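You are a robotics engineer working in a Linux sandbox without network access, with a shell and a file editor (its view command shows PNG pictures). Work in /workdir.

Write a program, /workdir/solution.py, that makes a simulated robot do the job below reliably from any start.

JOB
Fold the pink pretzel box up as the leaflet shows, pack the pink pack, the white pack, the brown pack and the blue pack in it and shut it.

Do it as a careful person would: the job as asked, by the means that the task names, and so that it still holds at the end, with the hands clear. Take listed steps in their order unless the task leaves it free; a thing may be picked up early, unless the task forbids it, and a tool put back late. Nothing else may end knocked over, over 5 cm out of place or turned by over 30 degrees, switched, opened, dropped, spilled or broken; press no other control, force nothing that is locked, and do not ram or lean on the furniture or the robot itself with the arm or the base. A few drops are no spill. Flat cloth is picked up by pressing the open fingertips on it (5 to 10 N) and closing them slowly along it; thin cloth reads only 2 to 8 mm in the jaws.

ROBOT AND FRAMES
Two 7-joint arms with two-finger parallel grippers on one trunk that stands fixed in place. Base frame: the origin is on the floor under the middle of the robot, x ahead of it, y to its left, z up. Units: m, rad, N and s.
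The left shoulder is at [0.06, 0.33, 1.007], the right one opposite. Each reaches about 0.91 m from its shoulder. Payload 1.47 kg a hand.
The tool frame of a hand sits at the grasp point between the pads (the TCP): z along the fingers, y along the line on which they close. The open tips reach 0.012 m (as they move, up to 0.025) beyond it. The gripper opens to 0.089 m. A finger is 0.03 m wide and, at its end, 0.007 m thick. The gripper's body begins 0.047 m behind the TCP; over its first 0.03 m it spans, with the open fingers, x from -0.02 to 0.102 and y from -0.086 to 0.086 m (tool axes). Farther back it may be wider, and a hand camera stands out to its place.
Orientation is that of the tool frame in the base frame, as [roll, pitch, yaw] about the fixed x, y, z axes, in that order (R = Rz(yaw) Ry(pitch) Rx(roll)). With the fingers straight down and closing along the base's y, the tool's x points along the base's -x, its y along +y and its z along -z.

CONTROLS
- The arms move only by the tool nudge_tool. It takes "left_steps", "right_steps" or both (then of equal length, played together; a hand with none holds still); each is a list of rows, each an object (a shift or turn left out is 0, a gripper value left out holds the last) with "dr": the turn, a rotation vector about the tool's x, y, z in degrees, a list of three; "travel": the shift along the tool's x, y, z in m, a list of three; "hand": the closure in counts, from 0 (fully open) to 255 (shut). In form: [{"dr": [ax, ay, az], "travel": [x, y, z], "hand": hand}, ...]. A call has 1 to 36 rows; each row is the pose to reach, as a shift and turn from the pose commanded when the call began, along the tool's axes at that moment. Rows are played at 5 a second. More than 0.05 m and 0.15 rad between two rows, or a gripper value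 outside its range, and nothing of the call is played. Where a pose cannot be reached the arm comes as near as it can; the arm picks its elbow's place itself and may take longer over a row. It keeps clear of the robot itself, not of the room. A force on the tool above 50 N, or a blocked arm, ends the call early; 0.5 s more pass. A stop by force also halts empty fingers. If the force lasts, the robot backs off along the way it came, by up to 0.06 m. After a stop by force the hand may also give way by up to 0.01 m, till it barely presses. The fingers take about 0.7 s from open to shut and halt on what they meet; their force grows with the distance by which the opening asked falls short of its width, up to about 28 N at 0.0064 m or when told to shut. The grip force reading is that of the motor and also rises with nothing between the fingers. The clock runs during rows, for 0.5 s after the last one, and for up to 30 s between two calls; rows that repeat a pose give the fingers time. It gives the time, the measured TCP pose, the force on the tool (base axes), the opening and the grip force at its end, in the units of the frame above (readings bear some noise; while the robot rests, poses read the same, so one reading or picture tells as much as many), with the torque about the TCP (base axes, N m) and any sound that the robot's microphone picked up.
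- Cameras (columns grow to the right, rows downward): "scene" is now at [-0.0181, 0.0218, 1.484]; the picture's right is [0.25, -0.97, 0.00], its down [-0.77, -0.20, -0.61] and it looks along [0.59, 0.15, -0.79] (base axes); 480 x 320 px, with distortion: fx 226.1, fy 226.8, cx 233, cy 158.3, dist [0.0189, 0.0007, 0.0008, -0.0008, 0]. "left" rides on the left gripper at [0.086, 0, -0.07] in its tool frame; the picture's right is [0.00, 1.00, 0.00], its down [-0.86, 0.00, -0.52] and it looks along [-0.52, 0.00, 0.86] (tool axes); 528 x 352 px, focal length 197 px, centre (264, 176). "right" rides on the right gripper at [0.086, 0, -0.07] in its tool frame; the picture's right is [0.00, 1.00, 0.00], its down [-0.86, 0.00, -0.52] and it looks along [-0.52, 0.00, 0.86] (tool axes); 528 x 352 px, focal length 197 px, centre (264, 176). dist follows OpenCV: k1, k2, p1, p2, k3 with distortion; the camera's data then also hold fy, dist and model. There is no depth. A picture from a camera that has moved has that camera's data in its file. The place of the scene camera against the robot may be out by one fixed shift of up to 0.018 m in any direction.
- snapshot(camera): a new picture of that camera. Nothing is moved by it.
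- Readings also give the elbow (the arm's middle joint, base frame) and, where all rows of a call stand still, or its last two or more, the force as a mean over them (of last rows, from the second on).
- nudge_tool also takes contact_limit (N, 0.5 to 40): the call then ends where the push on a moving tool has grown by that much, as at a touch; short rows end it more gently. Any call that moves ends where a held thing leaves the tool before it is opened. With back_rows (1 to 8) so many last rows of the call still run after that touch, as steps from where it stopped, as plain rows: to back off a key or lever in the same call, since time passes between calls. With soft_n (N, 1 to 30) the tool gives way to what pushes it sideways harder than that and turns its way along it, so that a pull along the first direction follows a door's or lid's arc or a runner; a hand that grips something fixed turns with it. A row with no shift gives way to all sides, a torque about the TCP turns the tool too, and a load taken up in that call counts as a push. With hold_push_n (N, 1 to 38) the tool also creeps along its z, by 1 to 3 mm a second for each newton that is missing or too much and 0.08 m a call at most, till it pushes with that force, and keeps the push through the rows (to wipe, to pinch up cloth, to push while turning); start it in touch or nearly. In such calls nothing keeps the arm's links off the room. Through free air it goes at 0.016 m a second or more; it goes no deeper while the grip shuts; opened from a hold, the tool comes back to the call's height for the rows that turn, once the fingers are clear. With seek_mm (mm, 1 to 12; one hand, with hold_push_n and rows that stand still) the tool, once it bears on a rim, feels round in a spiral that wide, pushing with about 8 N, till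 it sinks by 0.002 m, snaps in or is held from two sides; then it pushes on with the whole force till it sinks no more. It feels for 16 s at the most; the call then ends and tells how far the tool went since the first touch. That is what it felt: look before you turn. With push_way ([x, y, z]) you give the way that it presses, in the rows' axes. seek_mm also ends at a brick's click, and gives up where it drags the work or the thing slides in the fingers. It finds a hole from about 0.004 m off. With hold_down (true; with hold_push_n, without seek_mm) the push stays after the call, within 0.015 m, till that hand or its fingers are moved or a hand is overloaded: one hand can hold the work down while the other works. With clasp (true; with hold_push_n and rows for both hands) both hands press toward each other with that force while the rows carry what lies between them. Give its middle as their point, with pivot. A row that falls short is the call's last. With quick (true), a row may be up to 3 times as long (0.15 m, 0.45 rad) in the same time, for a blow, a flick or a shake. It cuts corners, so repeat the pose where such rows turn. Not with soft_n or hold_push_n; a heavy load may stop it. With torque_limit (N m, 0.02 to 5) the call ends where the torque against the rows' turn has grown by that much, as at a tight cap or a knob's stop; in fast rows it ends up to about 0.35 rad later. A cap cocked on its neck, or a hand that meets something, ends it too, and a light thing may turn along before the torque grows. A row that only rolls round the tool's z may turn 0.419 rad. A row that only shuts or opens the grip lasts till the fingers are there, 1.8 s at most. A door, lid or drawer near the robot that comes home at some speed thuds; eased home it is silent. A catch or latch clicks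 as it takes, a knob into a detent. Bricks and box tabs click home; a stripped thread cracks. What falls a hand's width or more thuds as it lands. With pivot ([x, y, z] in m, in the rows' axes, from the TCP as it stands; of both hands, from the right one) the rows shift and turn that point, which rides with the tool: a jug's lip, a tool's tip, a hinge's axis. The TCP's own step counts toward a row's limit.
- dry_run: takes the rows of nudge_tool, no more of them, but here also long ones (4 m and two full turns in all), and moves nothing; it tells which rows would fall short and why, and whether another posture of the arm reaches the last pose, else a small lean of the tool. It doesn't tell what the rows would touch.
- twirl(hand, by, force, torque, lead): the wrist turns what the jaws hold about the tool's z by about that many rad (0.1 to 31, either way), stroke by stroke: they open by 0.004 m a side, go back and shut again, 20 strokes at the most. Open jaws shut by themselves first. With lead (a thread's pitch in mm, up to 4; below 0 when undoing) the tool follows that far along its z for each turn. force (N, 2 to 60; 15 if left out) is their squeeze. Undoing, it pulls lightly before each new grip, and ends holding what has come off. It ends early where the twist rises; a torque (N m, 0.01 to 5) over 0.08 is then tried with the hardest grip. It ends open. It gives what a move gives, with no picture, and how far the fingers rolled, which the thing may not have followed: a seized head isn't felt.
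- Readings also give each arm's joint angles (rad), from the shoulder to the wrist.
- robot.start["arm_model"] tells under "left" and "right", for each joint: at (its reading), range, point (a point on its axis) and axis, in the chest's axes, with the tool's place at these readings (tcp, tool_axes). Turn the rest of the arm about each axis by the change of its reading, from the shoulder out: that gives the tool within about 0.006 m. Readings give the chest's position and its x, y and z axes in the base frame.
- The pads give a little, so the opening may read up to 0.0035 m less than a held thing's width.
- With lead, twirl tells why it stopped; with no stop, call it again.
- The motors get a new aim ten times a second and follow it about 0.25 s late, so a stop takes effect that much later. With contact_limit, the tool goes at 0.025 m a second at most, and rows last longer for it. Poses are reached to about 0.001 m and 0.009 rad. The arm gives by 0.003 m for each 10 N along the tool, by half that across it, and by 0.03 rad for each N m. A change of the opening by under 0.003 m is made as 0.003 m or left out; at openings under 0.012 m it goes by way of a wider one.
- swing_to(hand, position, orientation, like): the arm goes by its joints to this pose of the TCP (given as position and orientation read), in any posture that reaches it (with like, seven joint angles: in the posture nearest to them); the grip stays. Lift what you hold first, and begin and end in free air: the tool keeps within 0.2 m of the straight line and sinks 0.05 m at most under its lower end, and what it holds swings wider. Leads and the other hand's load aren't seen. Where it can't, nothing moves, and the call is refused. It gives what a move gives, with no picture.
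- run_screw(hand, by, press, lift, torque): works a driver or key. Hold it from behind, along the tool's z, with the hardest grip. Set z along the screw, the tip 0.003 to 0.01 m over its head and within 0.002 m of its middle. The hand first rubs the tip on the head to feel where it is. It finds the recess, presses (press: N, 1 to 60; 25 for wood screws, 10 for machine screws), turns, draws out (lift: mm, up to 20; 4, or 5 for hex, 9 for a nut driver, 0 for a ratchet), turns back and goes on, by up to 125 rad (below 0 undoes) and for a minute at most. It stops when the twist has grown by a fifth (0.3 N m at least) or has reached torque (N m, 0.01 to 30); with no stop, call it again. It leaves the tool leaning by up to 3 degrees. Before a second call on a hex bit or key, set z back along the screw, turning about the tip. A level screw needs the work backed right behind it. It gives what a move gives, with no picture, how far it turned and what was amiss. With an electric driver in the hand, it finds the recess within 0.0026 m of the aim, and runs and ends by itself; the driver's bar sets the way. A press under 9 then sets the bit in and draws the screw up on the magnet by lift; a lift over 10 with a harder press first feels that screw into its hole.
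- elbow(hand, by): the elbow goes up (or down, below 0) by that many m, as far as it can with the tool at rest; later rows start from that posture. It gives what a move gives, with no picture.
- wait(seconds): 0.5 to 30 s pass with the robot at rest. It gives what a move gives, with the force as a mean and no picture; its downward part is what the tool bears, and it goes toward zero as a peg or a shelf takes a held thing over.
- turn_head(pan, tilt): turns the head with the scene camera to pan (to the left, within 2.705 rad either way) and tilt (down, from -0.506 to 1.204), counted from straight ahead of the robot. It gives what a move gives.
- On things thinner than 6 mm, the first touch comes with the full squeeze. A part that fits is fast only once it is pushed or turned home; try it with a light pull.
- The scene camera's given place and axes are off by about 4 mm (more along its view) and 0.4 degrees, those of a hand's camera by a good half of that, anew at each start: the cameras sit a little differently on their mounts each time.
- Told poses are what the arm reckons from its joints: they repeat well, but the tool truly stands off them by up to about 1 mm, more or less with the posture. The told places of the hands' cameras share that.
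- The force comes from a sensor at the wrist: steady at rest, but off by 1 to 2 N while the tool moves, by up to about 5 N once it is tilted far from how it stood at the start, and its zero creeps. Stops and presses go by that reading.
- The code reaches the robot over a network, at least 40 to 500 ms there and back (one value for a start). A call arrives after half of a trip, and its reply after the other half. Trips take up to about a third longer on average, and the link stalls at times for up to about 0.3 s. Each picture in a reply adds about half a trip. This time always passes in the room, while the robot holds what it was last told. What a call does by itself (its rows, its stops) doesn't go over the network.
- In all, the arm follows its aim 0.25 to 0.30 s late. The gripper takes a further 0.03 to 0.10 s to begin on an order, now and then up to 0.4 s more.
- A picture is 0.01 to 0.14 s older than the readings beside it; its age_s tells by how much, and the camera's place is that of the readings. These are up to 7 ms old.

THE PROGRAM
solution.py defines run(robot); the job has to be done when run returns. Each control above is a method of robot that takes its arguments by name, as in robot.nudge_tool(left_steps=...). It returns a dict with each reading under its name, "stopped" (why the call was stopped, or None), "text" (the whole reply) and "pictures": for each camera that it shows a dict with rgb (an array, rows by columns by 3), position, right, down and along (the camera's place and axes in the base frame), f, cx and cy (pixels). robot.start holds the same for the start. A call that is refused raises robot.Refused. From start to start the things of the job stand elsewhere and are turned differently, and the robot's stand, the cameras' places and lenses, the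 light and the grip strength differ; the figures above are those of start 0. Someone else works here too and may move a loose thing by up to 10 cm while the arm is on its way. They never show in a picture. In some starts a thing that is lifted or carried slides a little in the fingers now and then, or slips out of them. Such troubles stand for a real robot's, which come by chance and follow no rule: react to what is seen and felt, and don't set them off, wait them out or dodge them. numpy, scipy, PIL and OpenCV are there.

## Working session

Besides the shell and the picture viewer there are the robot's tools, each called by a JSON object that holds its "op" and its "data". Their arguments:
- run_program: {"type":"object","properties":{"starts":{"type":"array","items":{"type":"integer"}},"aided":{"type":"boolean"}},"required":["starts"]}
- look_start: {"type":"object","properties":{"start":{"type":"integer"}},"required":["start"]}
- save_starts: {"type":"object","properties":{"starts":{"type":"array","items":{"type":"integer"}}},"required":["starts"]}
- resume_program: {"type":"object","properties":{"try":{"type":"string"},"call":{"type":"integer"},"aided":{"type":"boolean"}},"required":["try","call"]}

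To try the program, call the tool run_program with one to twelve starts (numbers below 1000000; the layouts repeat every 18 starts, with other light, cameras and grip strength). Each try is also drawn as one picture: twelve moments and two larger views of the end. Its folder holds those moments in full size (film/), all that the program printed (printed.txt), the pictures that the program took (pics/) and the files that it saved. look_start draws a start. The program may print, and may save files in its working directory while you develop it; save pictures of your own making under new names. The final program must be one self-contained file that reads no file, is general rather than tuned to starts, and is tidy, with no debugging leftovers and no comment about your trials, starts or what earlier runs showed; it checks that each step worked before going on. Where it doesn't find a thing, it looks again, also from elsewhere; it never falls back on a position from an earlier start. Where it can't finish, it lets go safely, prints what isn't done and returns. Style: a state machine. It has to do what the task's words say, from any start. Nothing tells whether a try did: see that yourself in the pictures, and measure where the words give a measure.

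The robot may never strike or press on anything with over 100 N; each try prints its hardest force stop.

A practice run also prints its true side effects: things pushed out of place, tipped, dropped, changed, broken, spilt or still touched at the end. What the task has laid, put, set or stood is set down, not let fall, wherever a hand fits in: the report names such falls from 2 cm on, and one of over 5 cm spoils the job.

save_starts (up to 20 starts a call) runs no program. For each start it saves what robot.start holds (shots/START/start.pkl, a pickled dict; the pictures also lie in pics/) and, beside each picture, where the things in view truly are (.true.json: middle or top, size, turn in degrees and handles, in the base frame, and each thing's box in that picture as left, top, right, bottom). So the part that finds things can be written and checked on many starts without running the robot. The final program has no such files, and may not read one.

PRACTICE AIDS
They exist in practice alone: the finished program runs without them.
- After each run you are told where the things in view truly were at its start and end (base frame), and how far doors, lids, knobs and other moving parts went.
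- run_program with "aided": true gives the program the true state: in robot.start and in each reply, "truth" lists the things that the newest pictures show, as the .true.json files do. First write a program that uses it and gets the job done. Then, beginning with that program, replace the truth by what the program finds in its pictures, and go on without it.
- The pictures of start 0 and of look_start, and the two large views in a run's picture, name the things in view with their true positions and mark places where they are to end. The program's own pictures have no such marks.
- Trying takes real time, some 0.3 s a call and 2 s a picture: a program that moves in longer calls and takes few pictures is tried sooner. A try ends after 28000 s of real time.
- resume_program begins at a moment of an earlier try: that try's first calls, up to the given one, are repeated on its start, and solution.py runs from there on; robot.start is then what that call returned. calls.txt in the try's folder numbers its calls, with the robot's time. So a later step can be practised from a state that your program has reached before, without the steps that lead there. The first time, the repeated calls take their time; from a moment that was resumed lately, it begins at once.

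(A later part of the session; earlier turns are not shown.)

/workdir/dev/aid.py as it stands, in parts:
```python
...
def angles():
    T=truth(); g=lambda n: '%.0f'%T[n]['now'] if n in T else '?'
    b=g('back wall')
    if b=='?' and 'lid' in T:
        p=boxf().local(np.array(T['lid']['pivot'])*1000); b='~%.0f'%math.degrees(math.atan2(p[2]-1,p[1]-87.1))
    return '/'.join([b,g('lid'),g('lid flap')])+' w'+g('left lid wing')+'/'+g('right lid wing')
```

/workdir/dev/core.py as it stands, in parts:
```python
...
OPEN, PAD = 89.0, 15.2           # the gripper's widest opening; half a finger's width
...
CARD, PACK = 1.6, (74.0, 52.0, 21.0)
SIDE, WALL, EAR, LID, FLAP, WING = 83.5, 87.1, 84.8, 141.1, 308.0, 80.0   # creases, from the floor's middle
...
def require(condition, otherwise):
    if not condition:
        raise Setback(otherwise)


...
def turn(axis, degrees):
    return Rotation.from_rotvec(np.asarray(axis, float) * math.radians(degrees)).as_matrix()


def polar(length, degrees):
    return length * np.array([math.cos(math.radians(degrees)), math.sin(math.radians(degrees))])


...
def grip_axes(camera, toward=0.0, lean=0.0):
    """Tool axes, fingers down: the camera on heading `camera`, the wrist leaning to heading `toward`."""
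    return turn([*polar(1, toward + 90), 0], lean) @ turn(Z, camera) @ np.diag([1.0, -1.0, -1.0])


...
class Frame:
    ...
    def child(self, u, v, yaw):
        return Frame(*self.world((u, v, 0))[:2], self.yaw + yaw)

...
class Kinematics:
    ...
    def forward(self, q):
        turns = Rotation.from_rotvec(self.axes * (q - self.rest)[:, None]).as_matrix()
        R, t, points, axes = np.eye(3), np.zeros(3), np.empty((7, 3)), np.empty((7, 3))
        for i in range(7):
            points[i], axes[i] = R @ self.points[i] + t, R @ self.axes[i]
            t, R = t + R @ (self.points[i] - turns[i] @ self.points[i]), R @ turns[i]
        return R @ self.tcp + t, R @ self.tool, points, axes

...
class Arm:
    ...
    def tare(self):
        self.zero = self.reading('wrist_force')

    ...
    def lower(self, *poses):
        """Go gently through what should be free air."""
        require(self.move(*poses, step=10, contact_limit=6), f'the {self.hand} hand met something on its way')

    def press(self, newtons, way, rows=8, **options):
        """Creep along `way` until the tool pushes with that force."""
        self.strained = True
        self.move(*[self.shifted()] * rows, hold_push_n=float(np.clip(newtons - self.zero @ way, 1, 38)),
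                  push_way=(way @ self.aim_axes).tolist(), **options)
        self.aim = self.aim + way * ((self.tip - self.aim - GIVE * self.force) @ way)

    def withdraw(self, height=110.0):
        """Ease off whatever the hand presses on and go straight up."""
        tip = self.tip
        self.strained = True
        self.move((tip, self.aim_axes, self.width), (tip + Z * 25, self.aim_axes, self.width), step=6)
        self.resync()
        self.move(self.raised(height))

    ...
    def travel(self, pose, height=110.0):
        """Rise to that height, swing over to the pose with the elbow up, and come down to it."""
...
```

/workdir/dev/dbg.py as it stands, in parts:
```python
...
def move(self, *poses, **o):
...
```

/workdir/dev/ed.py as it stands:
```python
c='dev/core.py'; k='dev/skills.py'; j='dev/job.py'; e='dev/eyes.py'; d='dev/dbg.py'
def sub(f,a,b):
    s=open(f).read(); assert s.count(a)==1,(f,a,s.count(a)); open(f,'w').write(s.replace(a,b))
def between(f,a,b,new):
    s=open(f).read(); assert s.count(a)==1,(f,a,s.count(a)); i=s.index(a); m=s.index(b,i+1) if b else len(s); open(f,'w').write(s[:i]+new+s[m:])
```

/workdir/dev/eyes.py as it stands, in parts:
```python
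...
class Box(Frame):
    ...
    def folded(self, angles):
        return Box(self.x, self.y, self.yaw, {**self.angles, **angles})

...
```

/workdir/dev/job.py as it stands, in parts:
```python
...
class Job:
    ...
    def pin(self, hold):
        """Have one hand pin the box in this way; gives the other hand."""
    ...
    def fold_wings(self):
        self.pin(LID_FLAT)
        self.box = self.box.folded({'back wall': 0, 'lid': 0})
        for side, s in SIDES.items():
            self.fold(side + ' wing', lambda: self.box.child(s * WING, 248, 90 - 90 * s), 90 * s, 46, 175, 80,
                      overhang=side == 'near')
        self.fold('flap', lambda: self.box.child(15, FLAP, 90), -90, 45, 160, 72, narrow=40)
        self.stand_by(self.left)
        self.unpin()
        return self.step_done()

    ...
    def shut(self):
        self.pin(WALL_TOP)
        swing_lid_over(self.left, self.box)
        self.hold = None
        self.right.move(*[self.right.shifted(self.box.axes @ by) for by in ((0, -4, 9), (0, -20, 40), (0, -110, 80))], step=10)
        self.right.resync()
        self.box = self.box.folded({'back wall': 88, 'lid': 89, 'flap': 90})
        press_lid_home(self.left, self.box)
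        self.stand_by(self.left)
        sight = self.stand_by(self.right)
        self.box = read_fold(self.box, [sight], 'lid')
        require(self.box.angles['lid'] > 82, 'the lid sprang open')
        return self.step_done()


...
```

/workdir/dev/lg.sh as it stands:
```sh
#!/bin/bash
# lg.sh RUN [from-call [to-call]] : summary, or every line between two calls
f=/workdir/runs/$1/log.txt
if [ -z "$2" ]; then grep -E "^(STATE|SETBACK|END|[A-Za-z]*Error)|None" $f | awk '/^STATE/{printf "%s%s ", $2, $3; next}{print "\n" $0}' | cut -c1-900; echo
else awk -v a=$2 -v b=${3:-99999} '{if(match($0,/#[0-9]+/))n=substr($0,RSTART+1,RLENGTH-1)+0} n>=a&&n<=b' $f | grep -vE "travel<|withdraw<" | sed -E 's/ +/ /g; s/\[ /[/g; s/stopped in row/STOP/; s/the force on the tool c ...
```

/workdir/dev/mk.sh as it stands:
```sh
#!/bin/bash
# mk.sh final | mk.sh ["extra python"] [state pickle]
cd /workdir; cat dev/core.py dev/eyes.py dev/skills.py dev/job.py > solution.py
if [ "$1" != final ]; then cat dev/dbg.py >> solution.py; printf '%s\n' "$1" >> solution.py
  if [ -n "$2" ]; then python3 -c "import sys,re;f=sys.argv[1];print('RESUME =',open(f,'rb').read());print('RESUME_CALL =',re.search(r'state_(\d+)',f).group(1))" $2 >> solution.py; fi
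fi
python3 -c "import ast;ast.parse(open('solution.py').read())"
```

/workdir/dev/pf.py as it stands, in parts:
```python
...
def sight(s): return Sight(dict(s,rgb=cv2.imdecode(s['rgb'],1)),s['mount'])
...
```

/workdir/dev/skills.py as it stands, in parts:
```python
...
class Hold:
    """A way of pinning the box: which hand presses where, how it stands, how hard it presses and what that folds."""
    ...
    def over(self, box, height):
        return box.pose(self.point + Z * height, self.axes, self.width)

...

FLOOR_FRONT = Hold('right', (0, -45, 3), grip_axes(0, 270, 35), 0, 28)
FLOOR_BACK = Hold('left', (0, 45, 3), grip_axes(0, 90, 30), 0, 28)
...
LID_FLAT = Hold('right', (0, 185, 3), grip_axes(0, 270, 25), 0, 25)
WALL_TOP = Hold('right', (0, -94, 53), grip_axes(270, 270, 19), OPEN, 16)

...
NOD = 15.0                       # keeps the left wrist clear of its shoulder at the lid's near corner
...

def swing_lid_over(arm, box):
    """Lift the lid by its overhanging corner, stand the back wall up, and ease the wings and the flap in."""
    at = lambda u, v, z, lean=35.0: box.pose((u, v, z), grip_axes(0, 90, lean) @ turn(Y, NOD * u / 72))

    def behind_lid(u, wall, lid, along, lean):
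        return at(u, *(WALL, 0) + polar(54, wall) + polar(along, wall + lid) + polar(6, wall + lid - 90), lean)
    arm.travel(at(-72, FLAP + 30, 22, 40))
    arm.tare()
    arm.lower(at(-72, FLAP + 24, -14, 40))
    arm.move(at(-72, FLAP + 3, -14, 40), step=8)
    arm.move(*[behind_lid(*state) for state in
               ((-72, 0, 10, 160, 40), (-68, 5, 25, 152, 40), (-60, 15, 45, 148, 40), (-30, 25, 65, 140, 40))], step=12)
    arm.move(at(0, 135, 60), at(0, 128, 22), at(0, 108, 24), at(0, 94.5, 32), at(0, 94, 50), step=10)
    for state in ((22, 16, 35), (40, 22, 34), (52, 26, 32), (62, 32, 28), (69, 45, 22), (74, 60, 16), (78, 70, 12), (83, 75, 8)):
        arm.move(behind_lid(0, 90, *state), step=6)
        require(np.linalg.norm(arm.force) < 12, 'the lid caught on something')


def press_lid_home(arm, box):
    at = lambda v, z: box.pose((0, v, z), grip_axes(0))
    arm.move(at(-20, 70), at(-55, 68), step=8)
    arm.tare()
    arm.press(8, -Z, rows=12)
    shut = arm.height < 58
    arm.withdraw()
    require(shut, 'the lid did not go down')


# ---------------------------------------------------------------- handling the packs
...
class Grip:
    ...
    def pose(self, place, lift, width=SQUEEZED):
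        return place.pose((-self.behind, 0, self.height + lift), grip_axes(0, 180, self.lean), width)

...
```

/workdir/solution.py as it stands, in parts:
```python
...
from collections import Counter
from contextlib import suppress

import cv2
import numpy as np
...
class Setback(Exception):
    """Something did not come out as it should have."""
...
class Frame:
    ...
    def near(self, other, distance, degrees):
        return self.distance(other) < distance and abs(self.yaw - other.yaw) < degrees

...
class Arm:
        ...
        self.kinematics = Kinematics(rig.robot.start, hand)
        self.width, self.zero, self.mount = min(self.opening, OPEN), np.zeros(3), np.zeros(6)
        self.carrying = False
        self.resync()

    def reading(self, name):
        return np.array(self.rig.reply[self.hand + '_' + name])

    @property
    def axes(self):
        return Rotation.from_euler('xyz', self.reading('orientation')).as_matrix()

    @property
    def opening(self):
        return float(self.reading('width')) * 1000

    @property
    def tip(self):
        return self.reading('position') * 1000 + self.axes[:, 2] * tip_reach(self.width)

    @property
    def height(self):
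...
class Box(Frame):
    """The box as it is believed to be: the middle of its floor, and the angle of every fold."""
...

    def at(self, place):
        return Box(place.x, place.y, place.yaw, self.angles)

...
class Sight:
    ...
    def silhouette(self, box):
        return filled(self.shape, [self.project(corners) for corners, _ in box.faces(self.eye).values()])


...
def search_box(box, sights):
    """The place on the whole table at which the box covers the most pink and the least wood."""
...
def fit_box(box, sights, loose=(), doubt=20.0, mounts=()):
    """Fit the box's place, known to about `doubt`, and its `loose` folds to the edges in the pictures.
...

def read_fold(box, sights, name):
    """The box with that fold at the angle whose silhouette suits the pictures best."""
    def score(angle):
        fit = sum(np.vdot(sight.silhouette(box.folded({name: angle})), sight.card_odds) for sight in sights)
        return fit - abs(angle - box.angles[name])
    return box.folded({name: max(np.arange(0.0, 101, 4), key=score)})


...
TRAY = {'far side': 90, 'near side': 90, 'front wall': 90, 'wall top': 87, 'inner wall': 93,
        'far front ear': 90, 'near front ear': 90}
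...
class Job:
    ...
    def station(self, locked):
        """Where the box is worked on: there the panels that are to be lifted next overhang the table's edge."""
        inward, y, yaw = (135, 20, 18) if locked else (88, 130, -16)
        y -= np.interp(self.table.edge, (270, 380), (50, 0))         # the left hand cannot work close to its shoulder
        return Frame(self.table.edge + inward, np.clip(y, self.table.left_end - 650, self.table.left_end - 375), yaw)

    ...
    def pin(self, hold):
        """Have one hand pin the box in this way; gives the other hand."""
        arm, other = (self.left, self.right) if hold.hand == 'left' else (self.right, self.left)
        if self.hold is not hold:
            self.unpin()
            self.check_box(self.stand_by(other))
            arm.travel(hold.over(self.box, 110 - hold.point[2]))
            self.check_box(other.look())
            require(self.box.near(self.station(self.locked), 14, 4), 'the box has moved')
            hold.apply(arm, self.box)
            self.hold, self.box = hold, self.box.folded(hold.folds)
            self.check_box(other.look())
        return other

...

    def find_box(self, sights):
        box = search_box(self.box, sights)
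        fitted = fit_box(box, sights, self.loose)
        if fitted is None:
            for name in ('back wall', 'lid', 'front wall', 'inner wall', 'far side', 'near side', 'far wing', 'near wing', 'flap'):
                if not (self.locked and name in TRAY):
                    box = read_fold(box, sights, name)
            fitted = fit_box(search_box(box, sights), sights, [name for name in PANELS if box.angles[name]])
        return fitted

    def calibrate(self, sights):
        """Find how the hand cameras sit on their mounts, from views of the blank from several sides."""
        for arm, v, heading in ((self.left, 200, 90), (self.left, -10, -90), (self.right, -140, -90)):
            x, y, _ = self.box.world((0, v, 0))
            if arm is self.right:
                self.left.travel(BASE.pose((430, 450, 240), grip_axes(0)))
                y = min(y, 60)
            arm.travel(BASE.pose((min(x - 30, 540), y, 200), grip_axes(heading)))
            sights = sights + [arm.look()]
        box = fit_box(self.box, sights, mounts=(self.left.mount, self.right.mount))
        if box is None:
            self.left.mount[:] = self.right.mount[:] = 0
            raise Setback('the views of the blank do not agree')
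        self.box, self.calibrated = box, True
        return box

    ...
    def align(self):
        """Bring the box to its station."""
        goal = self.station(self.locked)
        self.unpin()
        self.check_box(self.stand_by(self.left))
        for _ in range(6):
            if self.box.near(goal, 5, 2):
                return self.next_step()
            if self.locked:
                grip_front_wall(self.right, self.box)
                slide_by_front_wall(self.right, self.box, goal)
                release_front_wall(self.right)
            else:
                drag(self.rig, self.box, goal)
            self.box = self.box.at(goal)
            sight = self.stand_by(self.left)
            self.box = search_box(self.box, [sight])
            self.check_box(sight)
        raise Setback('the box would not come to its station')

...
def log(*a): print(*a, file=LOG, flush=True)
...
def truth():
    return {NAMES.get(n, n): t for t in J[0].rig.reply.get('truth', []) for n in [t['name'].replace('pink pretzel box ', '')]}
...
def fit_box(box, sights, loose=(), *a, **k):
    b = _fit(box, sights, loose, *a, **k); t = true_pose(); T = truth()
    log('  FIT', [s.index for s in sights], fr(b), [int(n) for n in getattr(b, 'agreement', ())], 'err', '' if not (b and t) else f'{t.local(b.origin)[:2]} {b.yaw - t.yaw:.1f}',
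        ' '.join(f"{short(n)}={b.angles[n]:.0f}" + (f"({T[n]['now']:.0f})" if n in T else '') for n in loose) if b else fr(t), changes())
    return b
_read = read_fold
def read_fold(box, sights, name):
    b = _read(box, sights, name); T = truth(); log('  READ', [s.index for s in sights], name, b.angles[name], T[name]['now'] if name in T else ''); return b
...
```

```bash
cd /workdir && python3 - <<'EOF'
exec(open('dev/ed.py').read())
sub(k,"""FLOOR_FRONT = Hold(""",'''class Backstop(Hold):
    """The finger tips only stand against a wall, so that the box cannot slide that way."""

    def apply(self, arm, box):
        aside = box.child(0, -7, 0)
        arm.move(self.over(aside, 30))
        arm.tare()
        arm.lower(self.over(aside, 0), self.over(box, 0))


FLOOR_FRONT = Hold(''')
between(k,"WALL_TOP = Hold(","\n","FRONT_STOP = Backstop('right', (0, -102, 38), grip_axes(270, 270, 25), OPEN, 0)")
between(k,"def swing_lid_over","def press_lid_home",'''def behind_box(box, u, v, z, lean=35.0):
    return box.pose((u, v, z), grip_axes(0, 90, lean) @ turn(Y, NOD * u / 72))


def behind_lid(box, u, wall, lid, along, lean):
    """Shut finger tips on the lid's outside, so far along it, with the back wall and the lid at these angles."""
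    point = (WALL, 0) + polar(54, wall) + polar(along, wall + lid) + polar(6, wall + lid - 90)
    return behind_box(box, u, *point, lean)


def stand_lid_up(arm, box):
    """Lift the lid by its overhanging corner, and push the back wall upright by its top."""
    arm.travel(behind_box(box, -72, FLAP + 30, 22, 40))
    arm.tare()
    arm.lower(behind_box(box, -72, FLAP + 24, -14, 40))
    arm.move(behind_box(box, -72, FLAP + 3, -14, 40), step=8)
    arm.move(*[behind_lid(box, *state) for state in (
        (-72, 0, 10, 160, 40), (-68, 5, 25, 152, 40), (-60, 15, 45, 148, 40), (-30, 25, 65, 140, 40))], step=12)
    arm.move(*[behind_box(box, 0, v, z) for v, z in ((135, 60), (128, 32), (112, 41), (102, 45), (94, 47), (94, 52))], step=10)


def tip_lid(arm, box, *states):
    """Ease the lid forward; a state is its angle, how far along it the fingers push and how they lean."""
    for state in states:
        arm.move(behind_lid(box, 0, 90, *state), step=6)
        require(np.linalg.norm(arm.force) < 8, 'the lid caught on something')


def before_box(box, v, z, lean=12.0):
    return box.pose((0, v, z), grip_axes(270, 270, lean), OPEN)


def steer_flap(arm, box):
    """Push the flap in over the front wall, and stay there as its guide."""
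    arm.move(before_box(box, -110, 42, 25), before_box(box, -116, 58), before_box(box, -93, 58), step=8)


''')
between(j,"        self.pin(WALL_TOP)","        self.box = self.box.folded({'back wall': 88",'''        self.pin(FRONT_STOP)
        self.hold = None
        stand_lid_up(self.left, self.box)
        tip_lid(self.left, self.box, (22, 16, 35), (40, 22, 34), (52, 26, 32), (62, 32, 28), (70, 45, 22))
        steer_flap(self.right, self.box)
        tip_lid(self.left, self.box, (75, 60, 16), (81, 72, 10))
        self.right.move(before_box(self.box, -112, 66), before_box(self.box, -200, 130), step=15)
''')
sub(j,"-90, 45, 160, 72, narrow=40)","-90, 45, 158, 70, narrow=40)")
EOF
dev/mk.sh "MAX_FAILS=0" runs/082_start0/state_350_shut.pkl
```

```text
(no output)
```

{"op": "resume_program", "data": {"try": "082_start0", "call": 350, "aided": true}}

```text
start 0: the program ran to its end; ended at 730 s after 16 calls; force stops 0; side effects: wb box front is still touched; wb box back is still touched; picture: runs/083_start0/film.png
truly, at the start (base frame, m): pink pretzel box middle [0.529, 0.304, 0.741], turned -11.0 degrees; pink pack middle [0.572, 0.051, 0.75], turned -117.0 degrees; pink pretzel box inside top [0.529, 0.305, 0.742], turned -11.0 degrees; white pack middle [0.582, -0.062, 0.75], turned 173.0 degrees; brown pack middle [0.721, 0.142, 0.75], turned 111.0 degrees; blue pack middle [0.457, -0.044, 0.75], turned -59.0 degrees; pink pretzel box left side middle [0.42, 0.324, 0.741], turned to -0.0 degrees (shut 90.0, open 0.0); pink pretzel box left front ear middle [0.4, 0.212, 0.741], turned to -0.0 degrees (shut 90.0, open 0.0); pink pretzel box left back ear middle [0.442, 0.436, 0.741], turned to 0.0 degrees (shut 90.0, open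 0.0); pink pretzel box front wall middle [0.508, 0.191, 0.741], turned to -0.0 degrees (shut 90.0, open 0.0); pink pretzel box back wall middle [0.55, 0.416, 0.741], turned to -0.0 degrees (shut 90.0, open 0.0); pink pretzel box wall top middle [0.503, 0.163, 0.741], turned to -0.0 degrees (shut 90.0, open 0.0); pink pretzel box inner wall middle [0.498, 0.134, 0.741], turned to -0.0 degrees (shut 90.0, open 0.0); pink pretzel box right side middle [0.638, 0.284, 0.741], turned to -0.0 degrees (shut 90.0, open 0.0); pink pretzel box left lid wing middle [0.471, 0.547, 0.741], turned to 0.0 degrees (shut 90.0, open 0.0); pink pretzel box right front ear middle [0.617, 0.172, 0.741], turned to -0.0 degrees (shut 90.0, open 0.0)
truly, at the end (base frame, m): pink pretzel box middle [0.536, 0.018, 0.756], turned 18.0 degrees; pink pack middle [0.476, -0.425, 0.75], turned -180.0 degrees; pink pretzel box inside top [0.535, 0.019, 0.757], turned 18.0 degrees; white pack middle [0.62, -0.425, 0.75], turned -180.0 degrees; brown pack middle [0.488, -0.565, 0.75], turned 90.0 degrees; blue pack middle [0.444, -0.215, 0.75], turned -89.0 degrees; pink pretzel box wall top middle [0.564, -0.07, 0.795], turned to 85.8 degrees (shut 90.0, open 0.0); pink pretzel box front wall middle [0.563, -0.068, 0.768], turned to 90.5 degrees (shut 90.0, open 0.0); pink pretzel box inner wall middle [0.562, -0.064, 0.769], turned to 93.4 degrees (shut 90.0, open 0.0); pink pretzel box back wall middle [0.511, 0.095, 0.798], turned to 90.7 degrees (shut 90.0, open 0.0); pink pretzel box left back ear middle [0.461, 0.07, 0.796], turned to 103.0 degrees (shut 90.0, open 0.0); pink pretzel box right back ear middle [0.567, 0.104, 0.796], turned to 102.9 degrees (shut 90.0, open 0.0); pink pretzel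 box lid middle [0.528, 0.04, 0.889], turned to 28.0 degrees (shut 90.0, open 0.0); pink pretzel box left lid wing middle [0.458, -0.002, 0.879], turned to 90.5 degrees (shut 90.0, open 0.0); pink pretzel box right lid wing middle [0.61, 0.046, 0.879], turned to 91.0 degrees (shut 90.0, open 0.0); pink pretzel box left side middle [0.457, -0.012, 0.783], turned to 90.1 degrees (shut 90.0, open 0.0)
truly, parts that move: pink pretzel box left side turns from 90 (shut) to 0 (open) degrees: -0 at the start, -0 to 90.2 on the way, 90.1 at the end; pink pretzel box left front ear turns from 90 (shut) to 0 (open) degrees: -0 at the start, -0 to 89.6 on the way, 89.6 at the end; pink pretzel box left back ear turns from 90 (shut) to 0 (open) degrees: 0 at the start, 0 to 103 on the way, 103 at the end; pink pretzel box front wall turns from 90 (shut) to 0 (open) degrees: -0 at the start, -0 to 90.5 on the way, 90.5 at the end; pink pretzel box back wall turns from 90 (shut) to 0 (open) degrees: -0 at the start, -0.1 to 90.7 on the way, 90.7 at the end; pink pretzel box wall top turns from 90 (shut) to 0 (open) degrees: -0 at the start, -0 to 85.8 on the way, 85.8 at the end; pink pretzel box inner wall turns from 90 (shut) to 0 (open) degrees: -0 at the start, -0 to 93.4 on the way, 93.4 at the end; pink pretzel box right side turns from 90 (shut) to 0 (open) degrees: -0 at the start, -0 to 89.1 on the way, 89 at the end
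ABORT shut the lid caught on something
Not done: the lid is not shut.
```

```bash
cd /workdir && dev/lg.sh 083_start0 350 | cut -c1-130
```

```text
STATE shut #350 t697
 FIT [0] [531 20 18.3] [98, 98] err [0.3 0.1] 0.6 fl=80(79) fbe=90 fw=91(91) nbe=95 nw=92(90) fl=79 wt=86 fw=91 nw=90 fw=90 iw=93 
 #352 t700 r pin<shut [-0.4 -101.5 109.9] F[-0.3 0.1 -0.4] w0.0 fs=89 ns=90 
 #353 t702 r move<travel [-0. -96.7 99.5] F[-0.3 -0.1 0.2] w88.9 
 FIT [1] [531 20 18.3] [96, 98] err [0.6 0.4] 0.6 fl=80(79) fbe=90 fw=91(91) nbe=96 nw=92(90) 
 #355 t704 r move<apply [-0.1 -109. 68.4] F[0.2 -0.2 0.1] w88.9 
 #356 t706 r move<lower [0.2 -101.9 38.7] F[-0.3 -0.1 0. ] w88.9 
 FIT [2] [531 21 18.3] [99, 99] err [0.3 0.1] 0.5 fl=79(79) fbe=90 fw=91(91) nbe=97 nw=91(90) 
 #358 t709 l stand_lid_up<shut [-72.2 338.1 109.5] F[0.3 0.2 0.4] w88.9 fbe=93 
 #359 t711 l move<travel [-69.3 345.6 31.1] F[0.3 0.2 0.2] w0.0 
 #360 t714 l move<lower [-72.1 331.4 -14.3] F[0.1 -0.1 0.2] w0.0 
 #361 t715 l move<stand_lid_up [-72.2 310.5 -13.9] F[-0.2 -0.3 0. ] w0.0 
 #362 t721 l move<stand_lid_up [-30.1 142.2 163.1] F[-0.2 0.2 0.1] w0.0 li=40 nbe=92 
 #363 t726 l move<stand_lid_up [0. 94. 52.5] F[-0.5 1. 0.3] w0.0 bw=87 li=28 
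 #364 t728 l move<tip_lid [0.1 86.9 71.7] F[-0.1 1.8 0. ] w0.0 bw=90 
 #365 t729 l move<tip_lid [1.6 80.4 75.5] F[-0.4 7.2 1.8] w0.0 
 #366 t730 l move<tip_lid [2.4 76.2 75.4] F[-0. 11.6 2.4] w0.0 nbe=100 fbe=100 
SETBACK shut the lid caught on something
END 730.1 ['shut']
```

```bash
cd /workdir && python3 - <<'EOF'
exec(open('dev/ed.py').read())
between(k,"def stand_lid_up","def before_box",'''def stand_lid_up(arm, box):
    """Lift the lid by its overhanging corner, and slide the fingers down it to its crease."""
    arm.travel(behind_box(box, -72, FLAP + 30, 22, 40))
    arm.tare()
    arm.lower(behind_box(box, -72, FLAP + 24, -14, 40))
    arm.move(behind_box(box, -72, FLAP + 3, -14, 40), step=8)
    arm.move(*[behind_lid(box, *state) for state in (
        (-72, 0, 10, 160, 40), (-68, 5, 25, 152, 40), (-60, 15, 45, 148, 40), (-30, 25, 65, 140, 40), (0, 45, 42, 18, 40))], step=12)


def tip_lid(arm, box, *states):
    """Ease the lid forward. Pushed near its crease, it stands the back wall up first, and its wings clear the ears."""
    for state in states:
        arm.move(behind_lid(box, 0, *state), step=7)
        require(np.linalg.norm(arm.force) < 8, 'the lid caught on something')


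''')
sub(j,"(22, 16, 35), (40, 22, 34), (52, 26, 32), (62, 32, 28), (70, 45, 22))","""(62, 35, 18, 38), (77, 34, 18, 35), (90, 37, 18, 34), (90, 52, 20, 32),
                (90, 62, 28, 28), (90, 70, 45, 22))""")
sub(j,"(75, 60, 16), (81, 72, 10))","(90, 75, 60, 16), (90, 81, 72, 10))")
EOF
dev/mk.sh "MAX_FAILS=0" runs/082_start0/state_350_shut.pkl
```

```text
(no output)
```

{"op": "resume_program", "data": {"try": "082_start0", "call": 350, "aided": true}}

```text
start 0: the program ran to its end; ended at 737 s after 21 calls; force stops 0; side effects: wb box roll is still touched; wb box lid is still touched; wb box flap is still touched; picture: runs/084_start0/film.png
truly, at the start (base frame, m): pink pretzel box middle [0.529, 0.304, 0.741], turned -11.0 degrees; pink pack middle [0.572, 0.051, 0.75], turned -117.0 degrees; pink pretzel box inside top [0.529, 0.305, 0.742], turned -11.0 degrees; white pack middle [0.582, -0.062, 0.75], turned 173.0 degrees; brown pack middle [0.721, 0.142, 0.75], turned 111.0 degrees; blue pack middle [0.457, -0.044, 0.75], turned -59.0 degrees; pink pretzel box left side middle [0.42, 0.324, 0.741], turned to -0.0 degrees (shut 90.0, open 0.0); pink pretzel box left front ear middle [0.4, 0.212, 0.741], turned to -0.0 degrees (shut 90.0, open 0.0); pink pretzel box left back ear middle [0.442, 0.436, 0.741], turned to 0.0 degrees (shut 90.0, open 0.0); pink pretzel box front wall middle [0.508, 0.191, 0.741], turned to -0.0 degrees (shut 90.0, open 0.0); pink pretzel box back wall middle [0.55, 0.416, 0.741], turned to -0.0 degrees (shut 90.0, open 0.0); pink pretzel box wall top middle [0.503, 0.163, 0.741], turned to -0.0 degrees (shut 90.0, open 0.0); pink pretzel box inner wall middle [0.498, 0.134, 0.741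], turned to -0.0 degrees (shut 90.0, open 0.0); pink pretzel box right side middle [0.638, 0.284, 0.741], turned to -0.0 degrees (shut 90.0, open 0.0); pink pretzel box left lid wing middle [0.471, 0.547, 0.741], turned to 0.0 degrees (shut 90.0, open 0.0); pink pretzel box right front ear middle [0.617, 0.172, 0.741], turned to -0.0 degrees (shut 90.0, open 0.0)
truly, at the end (base frame, m): pink pretzel box middle [0.541, 0.0, 0.741], turned 18.0 degrees; pink pack middle [0.476, -0.425, 0.75], turned -180.0 degrees; pink pretzel box inside top [0.541, 0.001, 0.742], turned 18.0 degrees; white pack middle [0.62, -0.425, 0.75], turned -180.0 degrees; brown pack middle [0.488, -0.565, 0.75], turned 90.0 degrees; blue pack middle [0.444, -0.215, 0.75], turned -89.0 degrees; pink pretzel box wall top middle [0.568, -0.081, 0.795], turned to 85.8 degrees (shut 90.0, open 0.0); pink pretzel box lid flap middle [0.561, -0.059, 0.836], turned to 127.8 degrees (shut 90.0, open 0.0); pink pretzel box lid middle [0.539, 0.008, 0.827], turned to 67.3 degrees (shut 90.0, open 0.0); pink pretzel box inner wall middle [0.567, -0.078, 0.769], turned to 93.5 degrees (shut 90.0, open 0.0); pink pretzel box front wall middle [0.568, -0.083, 0.768], turned to 90.1 degrees (shut 90.0, open 0.0); pink pretzel box left front ear middle [0.516, -0.098, 0.768], turned to 89.7 degrees (shut 90.0, open 0.0); pink pretzel box back wall middle [0.514, 0.082, 0.768], turned to 90.5 degrees (shut 90.0, open 0.0); pink pretzel box left back ear middle [0.463, 0.062, 0.768], turned to 91.8 degrees (shut 90.0, open 0.0); pink pretzel box left lid wing middle [0.466, -0.027, 0.808], turned to 90.5 degrees (shut 90.0, open 0.0); pink pretzel box right back ear middle [0.568, 0.096, 0.768], turned to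 92.8 degrees (shut 90.0, open 0.0)
truly, parts that move: pink pretzel box left side turns from 90 (shut) to 0 (open) degrees: -0 at the start, -0 to 90.1 on the way, 90.1 at the end; pink pretzel box left front ear turns from 90 (shut) to 0 (open) degrees: -0 at the start, -0 to 89.7 on the way, 89.7 at the end; pink pretzel box left back ear turns from 90 (shut) to 0 (open) degrees: 0 at the start, 0 to 91.8 on the way, 91.8 at the end; pink pretzel box front wall turns from 90 (shut) to 0 (open) degrees: -0 at the start, -0 to 90.1 on the way, 90.1 at the end; pink pretzel box back wall turns from 90 (shut) to 0 (open) degrees: -0 at the start, -0 to 90.5 on the way, 90.5 at the end; pink pretzel box wall top turns from 90 (shut) to 0 (open) degrees: -0 at the start, -0 to 85.8 on the way, 85.8 at the end; pink pretzel box inner wall turns from 90 (shut) to 0 (open) degrees: -0 at the start, -0 to 93.5 on the way, 93.5 at the end; pink pretzel box right side turns from 90 (shut) to 0 (open) degrees: -0 at the start, -0 to 89 on the way, 89 at the end
ABORT shut the lid caught on something
Not done: the lid is not shut.
```

```bash
cd /workdir && dev/lg.sh 084_start0 361 | cut -c1-130
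```

```text
 #361 t715 l move<stand_lid_up [-72. 311.7 -14.1] F[0.4 -0. 0.2] w0.0 
 #362 t723 l move<stand_lid_up [-0.3 132. 56.3] F[0.3 -0.4 -0.2] w0.0 li=38 bw=47 nbe=92 fbe=93 
 #363 t725 l move<tip_lid [0.1 116. 66.2] F[0.3 0.6 -0.1] w0.0 bw=60 
 #364 t726 l move<tip_lid [-0.4 98.3 71.9] F[0.1 0.6 0. ] w0.0 bw=74 
 #365 t728 l move<tip_lid [-0.2 80.6 72. ] F[0.2 0.6 0.2] w0.0 bw=86 
 #366 t729 l move<tip_lid [-0.5 74.8 71.2] F[0.4 0.6 0.7] w0.0 li=42 bw=90 
 #367 t730 l move<tip_lid [-0. 65.3 73.3] F[-0.3 0.5 0.7] w0.0 li=51 
 #368 t732 l move<tip_lid [-0.5 46.6 75.5] F[0.2 0.6 0.5] w0.0 li=63 
 #369 t734 r move<steer_flap [0.7 -93.2 58.1] F[-0.3 -0.5 -0.8] w88.9 fl=89 
 #370 t735 l move<tip_lid [0.3 31.2 76.5] F[-0.7 0.9 3.4] w0.0 fl=113 
 #371 t737 l move<tip_lid [1. 19.3 73.6] F[-1.7 6.2 6. ] w0.0 fl=128 li=67 
SETBACK shut the lid caught on something
END 736.8 ['shut']
```

```bash
cd /workdir && python3 - <<'EOF'
exec(open('dev/ed.py').read())
sub(k,"""    point = (WALL, 0) + polar(54, wall) + polar(along, wall + lid) + polar(6, wall + lid - 90)
    return behind_box(box, u, *point, lean)
""","""    off = CARD + 4.7 * abs(math.sin(math.radians(wall + lid + lean)))
    return behind_box(box, u, *(WALL, 0) + polar(54, wall) + polar(along, wall + lid) + polar(off, wall + lid - 90), lean)
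""")
sub(k,"def before_box(box, v, z, lean=12.0):","def before_box(box, v, z, lean=18.0):")
sub(k,"before_box(box, -116, 58), before_box(box, -93, 58), step=8)","before_box(box, -116, 58), before_box(box, -90, 59), step=8)")
between(k,"def press_lid_home","# -----",'''def press_lid_home(arm, box):
    arm.move(behind_lid(box, 0, 90, 87, 90, 0), step=6)
    arm.tare()
    arm.press(8, -Z, rows=12)
    shut = arm.height < 58
    arm.withdraw()
    require(shut, 'the lid did not go down')


''')
between(j,"        tip_lid(self.left, self.box, (62,","        self.right.move(before_box",'''        tip_lid(self.left, self.box, (62, 35, 18, 38), (77, 34, 18, 35), (90, 35, 18, 34), (90, 48, 20, 32),
                (90, 60, 30, 28), (90, 65, 55, 24), (90, 68, 90, 22))
        steer_flap(self.right, self.box)
        tip_lid(self.left, self.box, (90, 74, 90, 18), (90, 80, 90, 14))
''')
EOF
dev/mk.sh "MAX_FAILS=0" runs/082_start0/state_350_shut.pkl
```

```text
(no output)
```

{"op": "resume_program", "data": {"try": "082_start0", "call": 350, "aided": true}}

```text
start 0: the program ran to its end; ended at 759 s after 31 calls; force stops 0; side effects: none; picture: runs/085_start0/film.png
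truly, at the start (base frame, m): pink pretzel box middle [0.529, 0.304, 0.741], turned -11.0 degrees; pink pack middle [0.572, 0.051, 0.75], turned -117.0 degrees; pink pretzel box inside top [0.529, 0.305, 0.742], turned -11.0 degrees; white pack middle [0.582, -0.062, 0.75], turned 173.0 degrees; brown pack middle [0.721, 0.142, 0.75], turned 111.0 degrees; blue pack middle [0.457, -0.044, 0.75], turned -59.0 degrees; pink pretzel box left side middle [0.42, 0.324, 0.741], turned to -0.0 degrees (shut 90.0, open 0.0); pink pretzel box left front ear middle [0.4, 0.212, 0.741], turned to -0.0 degrees (shut 90.0, open 0.0); pink pretzel box left back ear middle [0.442, 0.436, 0.741], turned to 0.0 degrees (shut 90.0, open 0.0); pink pretzel box front wall middle [0.508, 0.191, 0.741], turned to -0.0 degrees (shut 90.0, open 0.0); pink pretzel box back wall middle [0.55, 0.416, 0.741], turned to -0.0 degrees (shut 90.0, open 0.0); pink pretzel box wall top middle [0.503, 0.163, 0.741], turned to -0.0 degrees (shut 90.0, open 0.0); pink pretzel box inner wall middle [0.498, 0.134, 0.741], turned to -0.0 degrees (shut 90.0, open 0.0); pink pretzel box right side middle [0.638, 0.284, 0.741], turned to -0.0 degrees (shut 90.0, open 0.0); pink pretzel box left lid wing middle [0.471, 0.547, 0.741], turned to 0.0 degrees (shut 90.0, open 0.0); pink pretzel box right front ear middle [0.617, 0.172, 0.741], turned to -0.0 degrees (shut 90.0, open 0.0)
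truly, at the end (base frame, m): pink pretzel box middle [0.533, 0.019, 0.741], turned 18.0 degrees; pink pack middle [0.476, -0.425, 0.75], turned -180.0 degrees; white pack middle [0.62, -0.425, 0.75], turned -180.0 degrees; brown pack middle [0.488, -0.565, 0.75], turned 90.0 degrees; blue pack middle [0.444, -0.215, 0.75], turned -89.0 degrees; pink pretzel box wall top middle [0.56, -0.062, 0.795], turned to 85.8 degrees (shut 90.0, open 0.0); pink pretzel box lid flap middle [0.558, -0.056, 0.774], turned to 88.5 degrees (shut 90.0, open 0.0); pink pretzel box front wall middle [0.561, -0.064, 0.768], turned to 89.5 degrees (shut 90.0, open 0.0); pink pretzel box inner wall middle [0.559, -0.059, 0.769], turned to 93.4 degrees (shut 90.0, open 0.0); white tray middle [0.61, -0.24, 0.75], turned -90.0 degrees; pink pretzel box lid middle [0.531, 0.024, 0.796], turned to 91.3 degrees (shut 90.0, open 0.0); pink pretzel box right lid wing middle [0.608, 0.046, 0.775], turned to 91.0 degrees (shut 90.0, open 0.0); pink pretzel box right side middle [0.613, 0.046, 0.768], turned to 89.5 degrees (shut 90.0, open 0.0); pink pretzel box left lid wing middle [0.457, -0.005, 0.775], turned to 90.5 degrees (shut 90.0, open 0.0); pink pretzel box left side middle [0.454, -0.007, 0.768], turned to 90.1 degrees (shut 90.0, open 0.0); pink pretzel box back wall middle [0.505, 0.103, 0.768], turned to 87.9 degrees (shut 90.0, open 0.0)
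truly, parts that move: pink pretzel box left side turns from 90 (shut) to 0 (open) degrees: -0 at the start, -0 to 90.1 on the way, 90.1 at the end; pink pretzel box left front ear turns from 90 (shut) to 0 (open) degrees: -0 at the start, -0 to 89.6 on the way, 89.6 at the end; pink pretzel box left back ear turns from 90 (shut) to 0 (open) degrees: 0 at the start, 0 to 91.8 on the way, 91.8 at the end; pink pretzel box front wall turns from 90 (shut) to 0 (open) degrees: -0 at the start, -0 to 89.5 on the way, 89.5 at the end; pink pretzel box back wall turns from 90 (shut) to 0 (open) degrees: -0 at the start, -0 to 90.5 on the way, 87.9 at the end; pink pretzel box wall top turns from 90 (shut) to 0 (open) degrees: -0 at the start, -0 to 85.8 on the way, 85.8 at the end; pink pretzel box inner wall turns from 90 (shut) to 0 (open) degrees: -0 at the start, -0 to 93.4 on the way, 93.4 at the end; pink pretzel box right side turns from 90 (shut) to 0 (open) degrees: -0 at the start, -0 to 89.5 on the way, 89.5 at the end
Done.
```

```bash
cd /workdir && dev/lg.sh 085_start0 361 | cut -c1-130
```

```text
 #361 t715 l move<stand_lid_up [-72.2 311.7 -14.5] F[0. 0. 0.] w0.0 
 #362 t723 l move<stand_lid_up [0.3 131.6 55.6] F[0.5 0.5 0.1] w0.0 li=39 bw=46 nbe=92 fbe=93 
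 #363 t724 l move<tip_lid [0.1 115.5 66. ] F[0. 0.4 0.1] w0.0 li=36 bw=60 
 #364 t726 l move<tip_lid [-0.2 96.5 70.7] F[-0.1 0.3 0.4] w0.0 bw=75 
 #365 t727 l move<tip_lid [0.2 80. 70.4] F[0.2 0.6 0.5] w0.0 li=42 bw=85 
 #366 t729 l move<tip_lid [0.5 73.7 69.2] F[0.6 0.3 0.1] w0.0 bw=90 
 #367 t731 l move<tip_lid [0.1 62.3 70.7] F[-0.2 0.1 0.7] w0.0 li=57 
 #368 t733 l move<tip_lid [-0.2 38.5 78. ] F[0. 0.7 0.6] w0.0 li=64 
 #369 t735 l move<tip_lid [0.1 4.5 89. ] F[0.2 -0.1 0.6] w0.0 li=67 
 #370 t738 r move<steer_flap [0. -89.5 59.3] F[-0.4 -0.9 -1.4] w88.9 fl=102 
 #371 t740 l move<tip_lid [0.1 0.6 80.5] F[-0.1 0.1 0.2] w0.0 fl=106 li=74 
 #372 t741 l move<tip_lid [0.5 -1.4 72.8] F[-0.8 0.3 1.8] w0.0 fl=110 li=79 
 #373 t744 r move<shut [-0.3 -200.3 130.4] F[-0.5 -0.2 0.2] w88.9 fl=97 
 #374 t745 l move<press_lid_home [0.7 -2.4 60.7] F[-0.3 -0.3 0. ] w0.0 li=87 fl=93 
 #375 t749 l move<press [0.6 -3.8 52.1] F[-2.5 1.7 8.6] w0.0 li=92 fl=89 
 #376 t752 l move<withdraw [0.3 -3.9 77.5] F[0.2 -0.5 -0.4] w0.0 
 #377 t753 l move<withdraw [0.7 -4. 109.8] F[-0.1 -0.1 -0.5] w0.0 
 #378 t755 l stand_by<shut [9.4 289.8 164.4] F[-0.6 -0. -0.8] w0.0 
 #380 t758 r stand_by<shut [10. -190.4 165. ] F[-0.6 -0.2 0.7] w88.9 
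 READ [4] lid 92.0 91.3
END 758.2 []
```

```bash
cd /workdir && python3 - <<'EOF'
exec(open('dev/ed.py').read())
sub(j,"(90, 80, 90, 14))","(90, 78.5, 90, 14))")
between(k,"def stand_lid_up","def tip_lid",'''def stand_lid_up(arm, box):
    """Lift the lid by its overhanging corner, unless it is up already, and bring the fingers down behind its crease."""
    if box.lid_is_up:
        arm.travel(behind_box(box, 0, 280, 70, 40))
    else:
        arm.travel(behind_box(box, -72, FLAP + 30, 22, 40))
        arm.tare()
        arm.lower(behind_box(box, -72, FLAP + 24, -14, 40))
        arm.move(behind_box(box, -72, FLAP + 3, -14, 40), step=8)
        arm.move(*[behind_lid(box, *state, 40) for state in
                   ((-72, 0, 10, 160), (-68, 5, 25, 152), (-60, 15, 45, 148), (-30, 25, 65, 140))], step=12)
    arm.move(behind_lid(box, 0, 45, 42, 18, 40), step=12)
    arm.tare()


''')
sub(e,"""    def at(self, place):
        return Box(""","""    @property
    def lid_is_up(self):
        return self.angles['back wall'] + self.angles['lid'] > 45

    def at(self, place):
        return Box(""")
between(e,"def read_fold","# -----",'''def read_folds(box, sights, *names):
    """The box with these folds at the angles whose silhouette suits the pictures best."""
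    def score(option):
        fit = sum(np.vdot(sight.silhouette(option), sight.card_odds) for sight in sights)
        return fit - sum(abs(option.angles[name] - box.angles[name]) for name in names)
    choices = product(np.arange(0.0, 101, 2 + 2 * len(names)), repeat=len(names))
    return max((box.folded(dict(zip(names, angles))) for angles in choices), key=score)


''')
sub(c,"from contextlib import suppress\n","from contextlib import suppress\nfrom itertools import product\n")
s=open(j).read().replace('read_fold(','read_folds('); open(j,'w').write(s)
between(j,"    def find_box","    def calibrate",'''    def find_box(self, sights):
        """The box as it was last seen or else, if the pictures don't bear that out, with its folds read anew."""
        box = search_box(self.box, sights)
        fitted = fit_box(box, sights, self.loose)
        if fitted is None:
            for _ in range(2):
                box = search_box(read_folds(box, sights, 'back wall', 'lid'), sights)
            for name in ('front wall', 'inner wall', 'far side', 'near side', 'far wing', 'near wing', 'flap'):
                if not (self.locked and name in TRAY):
                    box = read_folds(box, sights, name)
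            fitted = fit_box(search_box(box, sights), sights, self.loose_folds(box))
        return fitted

''')
sub(j,"""    @property
    def loose(self):
        return [name for name, angle in self.box.angles.items() if angle and not (self.locked and name in TRAY)]
""","""    def loose_folds(self, box):
        return [name for name, angle in box.angles.items() if angle and not (self.locked and name in TRAY)]

    @property
    def loose(self):
        return self.loose_folds(self.box)

    def in_place(self, distance, degrees):
        \"\"\"Whether the box stands well for the next step; a lid that is on its way up can be shut anywhere.\"\"\"
        return self.box.near(self.station(self.locked), distance, degrees) or (self.box.lid_is_up and not self.to_stow)
""")
sub(j,"require(self.box.near(self.station(self.locked), 14, 4), 'the box has moved')","require(self.in_place(14, 4), 'the box has moved')")
sub(j,"if self.box.near(goal, 5, 2):","if self.in_place(5, 2):")
between(d,"_read = read_fold","_refine",'''_read = read_folds
def read_folds(box, sights, *names):
    b = _read(box, sights, *names); T = truth(); log('  READ', [s.index for s in sights], *[f"{n} {b.angles[n]} {T[n]['now'] if n in T else ''}" for n in names]); return b
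''')
EOF
cat > /tmp/x.py <<'EOF'
MAX_FAILS=4
_tip=tip_lid; NT=[0]
def tip_lid(arm, box, *states):
    NT[0]+=1
    if NT[0]==1: _tip(arm, box, *states[:3]); raise Setback('injected early')
    _tip(arm, box, *states)
    if NT[0]==2: raise Setback('injected late')
EOF
dev/mk.sh "$(cat /tmp/x.py)" runs/082_start0/state_350_shut.pkl; sed -i 's/j.todo, j.to_stow, j.box, j.calibrated = s\[.todo.\], s\[.to_stow.\]/j.todo, j.to_stow, j.box, j.calibrated = s["todo"], []/' solution.py
```

```text
(no output)
```

{"op": "resume_program", "data": {"try": "082_start0", "call": 350, "aided": true}}

```text
start 0: the program ran to its end; ended at 794 s after 63 calls; force stops 0; side effects: none; picture: runs/086_start0/film.png
truly, at the start (base frame, m): pink pretzel box middle [0.529, 0.304, 0.741], turned -11.0 degrees; pink pack middle [0.572, 0.051, 0.75], turned -117.0 degrees; pink pretzel box inside top [0.529, 0.305, 0.742], turned -11.0 degrees; white pack middle [0.582, -0.062, 0.75], turned 173.0 degrees; brown pack middle [0.721, 0.142, 0.75], turned 111.0 degrees; blue pack middle [0.457, -0.044, 0.75], turned -59.0 degrees; pink pretzel box left side middle [0.42, 0.324, 0.741], turned to -0.0 degrees (shut 90.0, open 0.0); pink pretzel box left front ear middle [0.4, 0.212, 0.741], turned to -0.0 degrees (shut 90.0, open 0.0); pink pretzel box left back ear middle [0.442, 0.436, 0.741], turned to 0.0 degrees (shut 90.0, open 0.0); pink pretzel box front wall middle [0.508, 0.191, 0.741], turned to -0.0 degrees (shut 90.0, open 0.0); pink pretzel box back wall middle [0.55, 0.416, 0.741], turned to -0.0 degrees (shut 90.0, open 0.0); pink pretzel box wall top middle [0.503, 0.163, 0.741], turned to -0.0 degrees (shut 90.0, open 0.0); pink pretzel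 box inner wall middle [0.498, 0.134, 0.741], turned to -0.0 degrees (shut 90.0, open 0.0); pink pretzel box right side middle [0.638, 0.284, 0.741], turned to -0.0 degrees (shut 90.0, open 0.0); pink pretzel box left lid wing middle [0.471, 0.547, 0.741], turned to 0.0 degrees (shut 90.0, open 0.0); pink pretzel box right front ear middle [0.617, 0.172, 0.741], turned to -0.0 degrees (shut 90.0, open 0.0)
truly, at the end (base frame, m): pink pretzel box middle [0.549, -0.026, 0.741], turned 18.0 degrees; pink pack middle [0.476, -0.425, 0.75], turned -180.0 degrees; pink pretzel box inside top [0.549, -0.024, 0.742], turned 18.0 degrees; white pack middle [0.62, -0.425, 0.75], turned -180.0 degrees; brown pack middle [0.488, -0.565, 0.75], turned 90.0 degrees; blue pack middle [0.444, -0.215, 0.75], turned -89.0 degrees; pink pretzel box lid flap middle [0.471, 0.222, 0.884], turned to 78.5 degrees (shut 90.0, open 0.0); pink pretzel box lid middle [0.488, 0.168, 0.814], turned to 11.8 degrees (shut 90.0, open 0.0); pink pretzel box right lid wing middle [0.567, 0.183, 0.833], turned to 91.0 degrees (shut 90.0, open 0.0); pink pretzel box left lid wing middle [0.415, 0.134, 0.833], turned to 90.4 degrees (shut 90.0, open 0.0); pink pretzel box back wall middle [0.516, 0.081, 0.752], turned to 24.9 degrees (shut 90.0, open 0.0); pink pretzel box right back ear middle [0.577, 0.071, 0.768], turned to 92.6 degrees (shut 90.0, open 0.0); pink pretzel box left back ear middle [0.472, 0.038, 0.768], turned to 91.6 degrees (shut 90.0, open 0.0); pink pretzel box wall top middle [0.575, -0.107, 0.795], turned to 85.8 degrees (shut 90.0, open 0.0); pink pretzel box left front ear middle [0.523, -0.123, 0.768], turned to 89.6 degrees (shut 90.0, open 0.0); pink pretzel box front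 wall middle [0.576, -0.109, 0.768], turned to 89.5 degrees (shut 90.0, open 0.0)
truly, parts that move: pink pretzel box left side turns from 90 (shut) to 0 (open) degrees: -0 at the start, -0 to 90.1 on the way, 90.1 at the end; pink pretzel box left front ear turns from 90 (shut) to 0 (open) degrees: -0 at the start, -0 to 89.6 on the way, 89.6 at the end; pink pretzel box left back ear turns from 90 (shut) to 0 (open) degrees: 0 at the start, 0 to 91.8 on the way, 91.6 at the end; pink pretzel box front wall turns from 90 (shut) to 0 (open) degrees: -0 at the start, -0 to 89.5 on the way, 89.5 at the end; pink pretzel box back wall turns from 90 (shut) to 0 (open) degrees: -0 at the start, -0 to 86.8 on the way, 24.9 at the end; pink pretzel box wall top turns from 90 (shut) to 0 (open) degrees: -0 at the start, -0 to 85.8 on the way, 85.8 at the end; pink pretzel box inner wall turns from 90 (shut) to 0 (open) degrees: -0 at the start, -0 to 93.4 on the way, 93.4 at the end; pink pretzel box right side turns from 90 (shut) to 0 (open) degrees: -0 at the start, -0 to 89 on the way, 89 at the end
survey: injected early
align: the box is not where it was
align: the box is not where it was
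align: the box is not where it was
ABORT align the box is not where it was
Not done: the lid is not shut.
```

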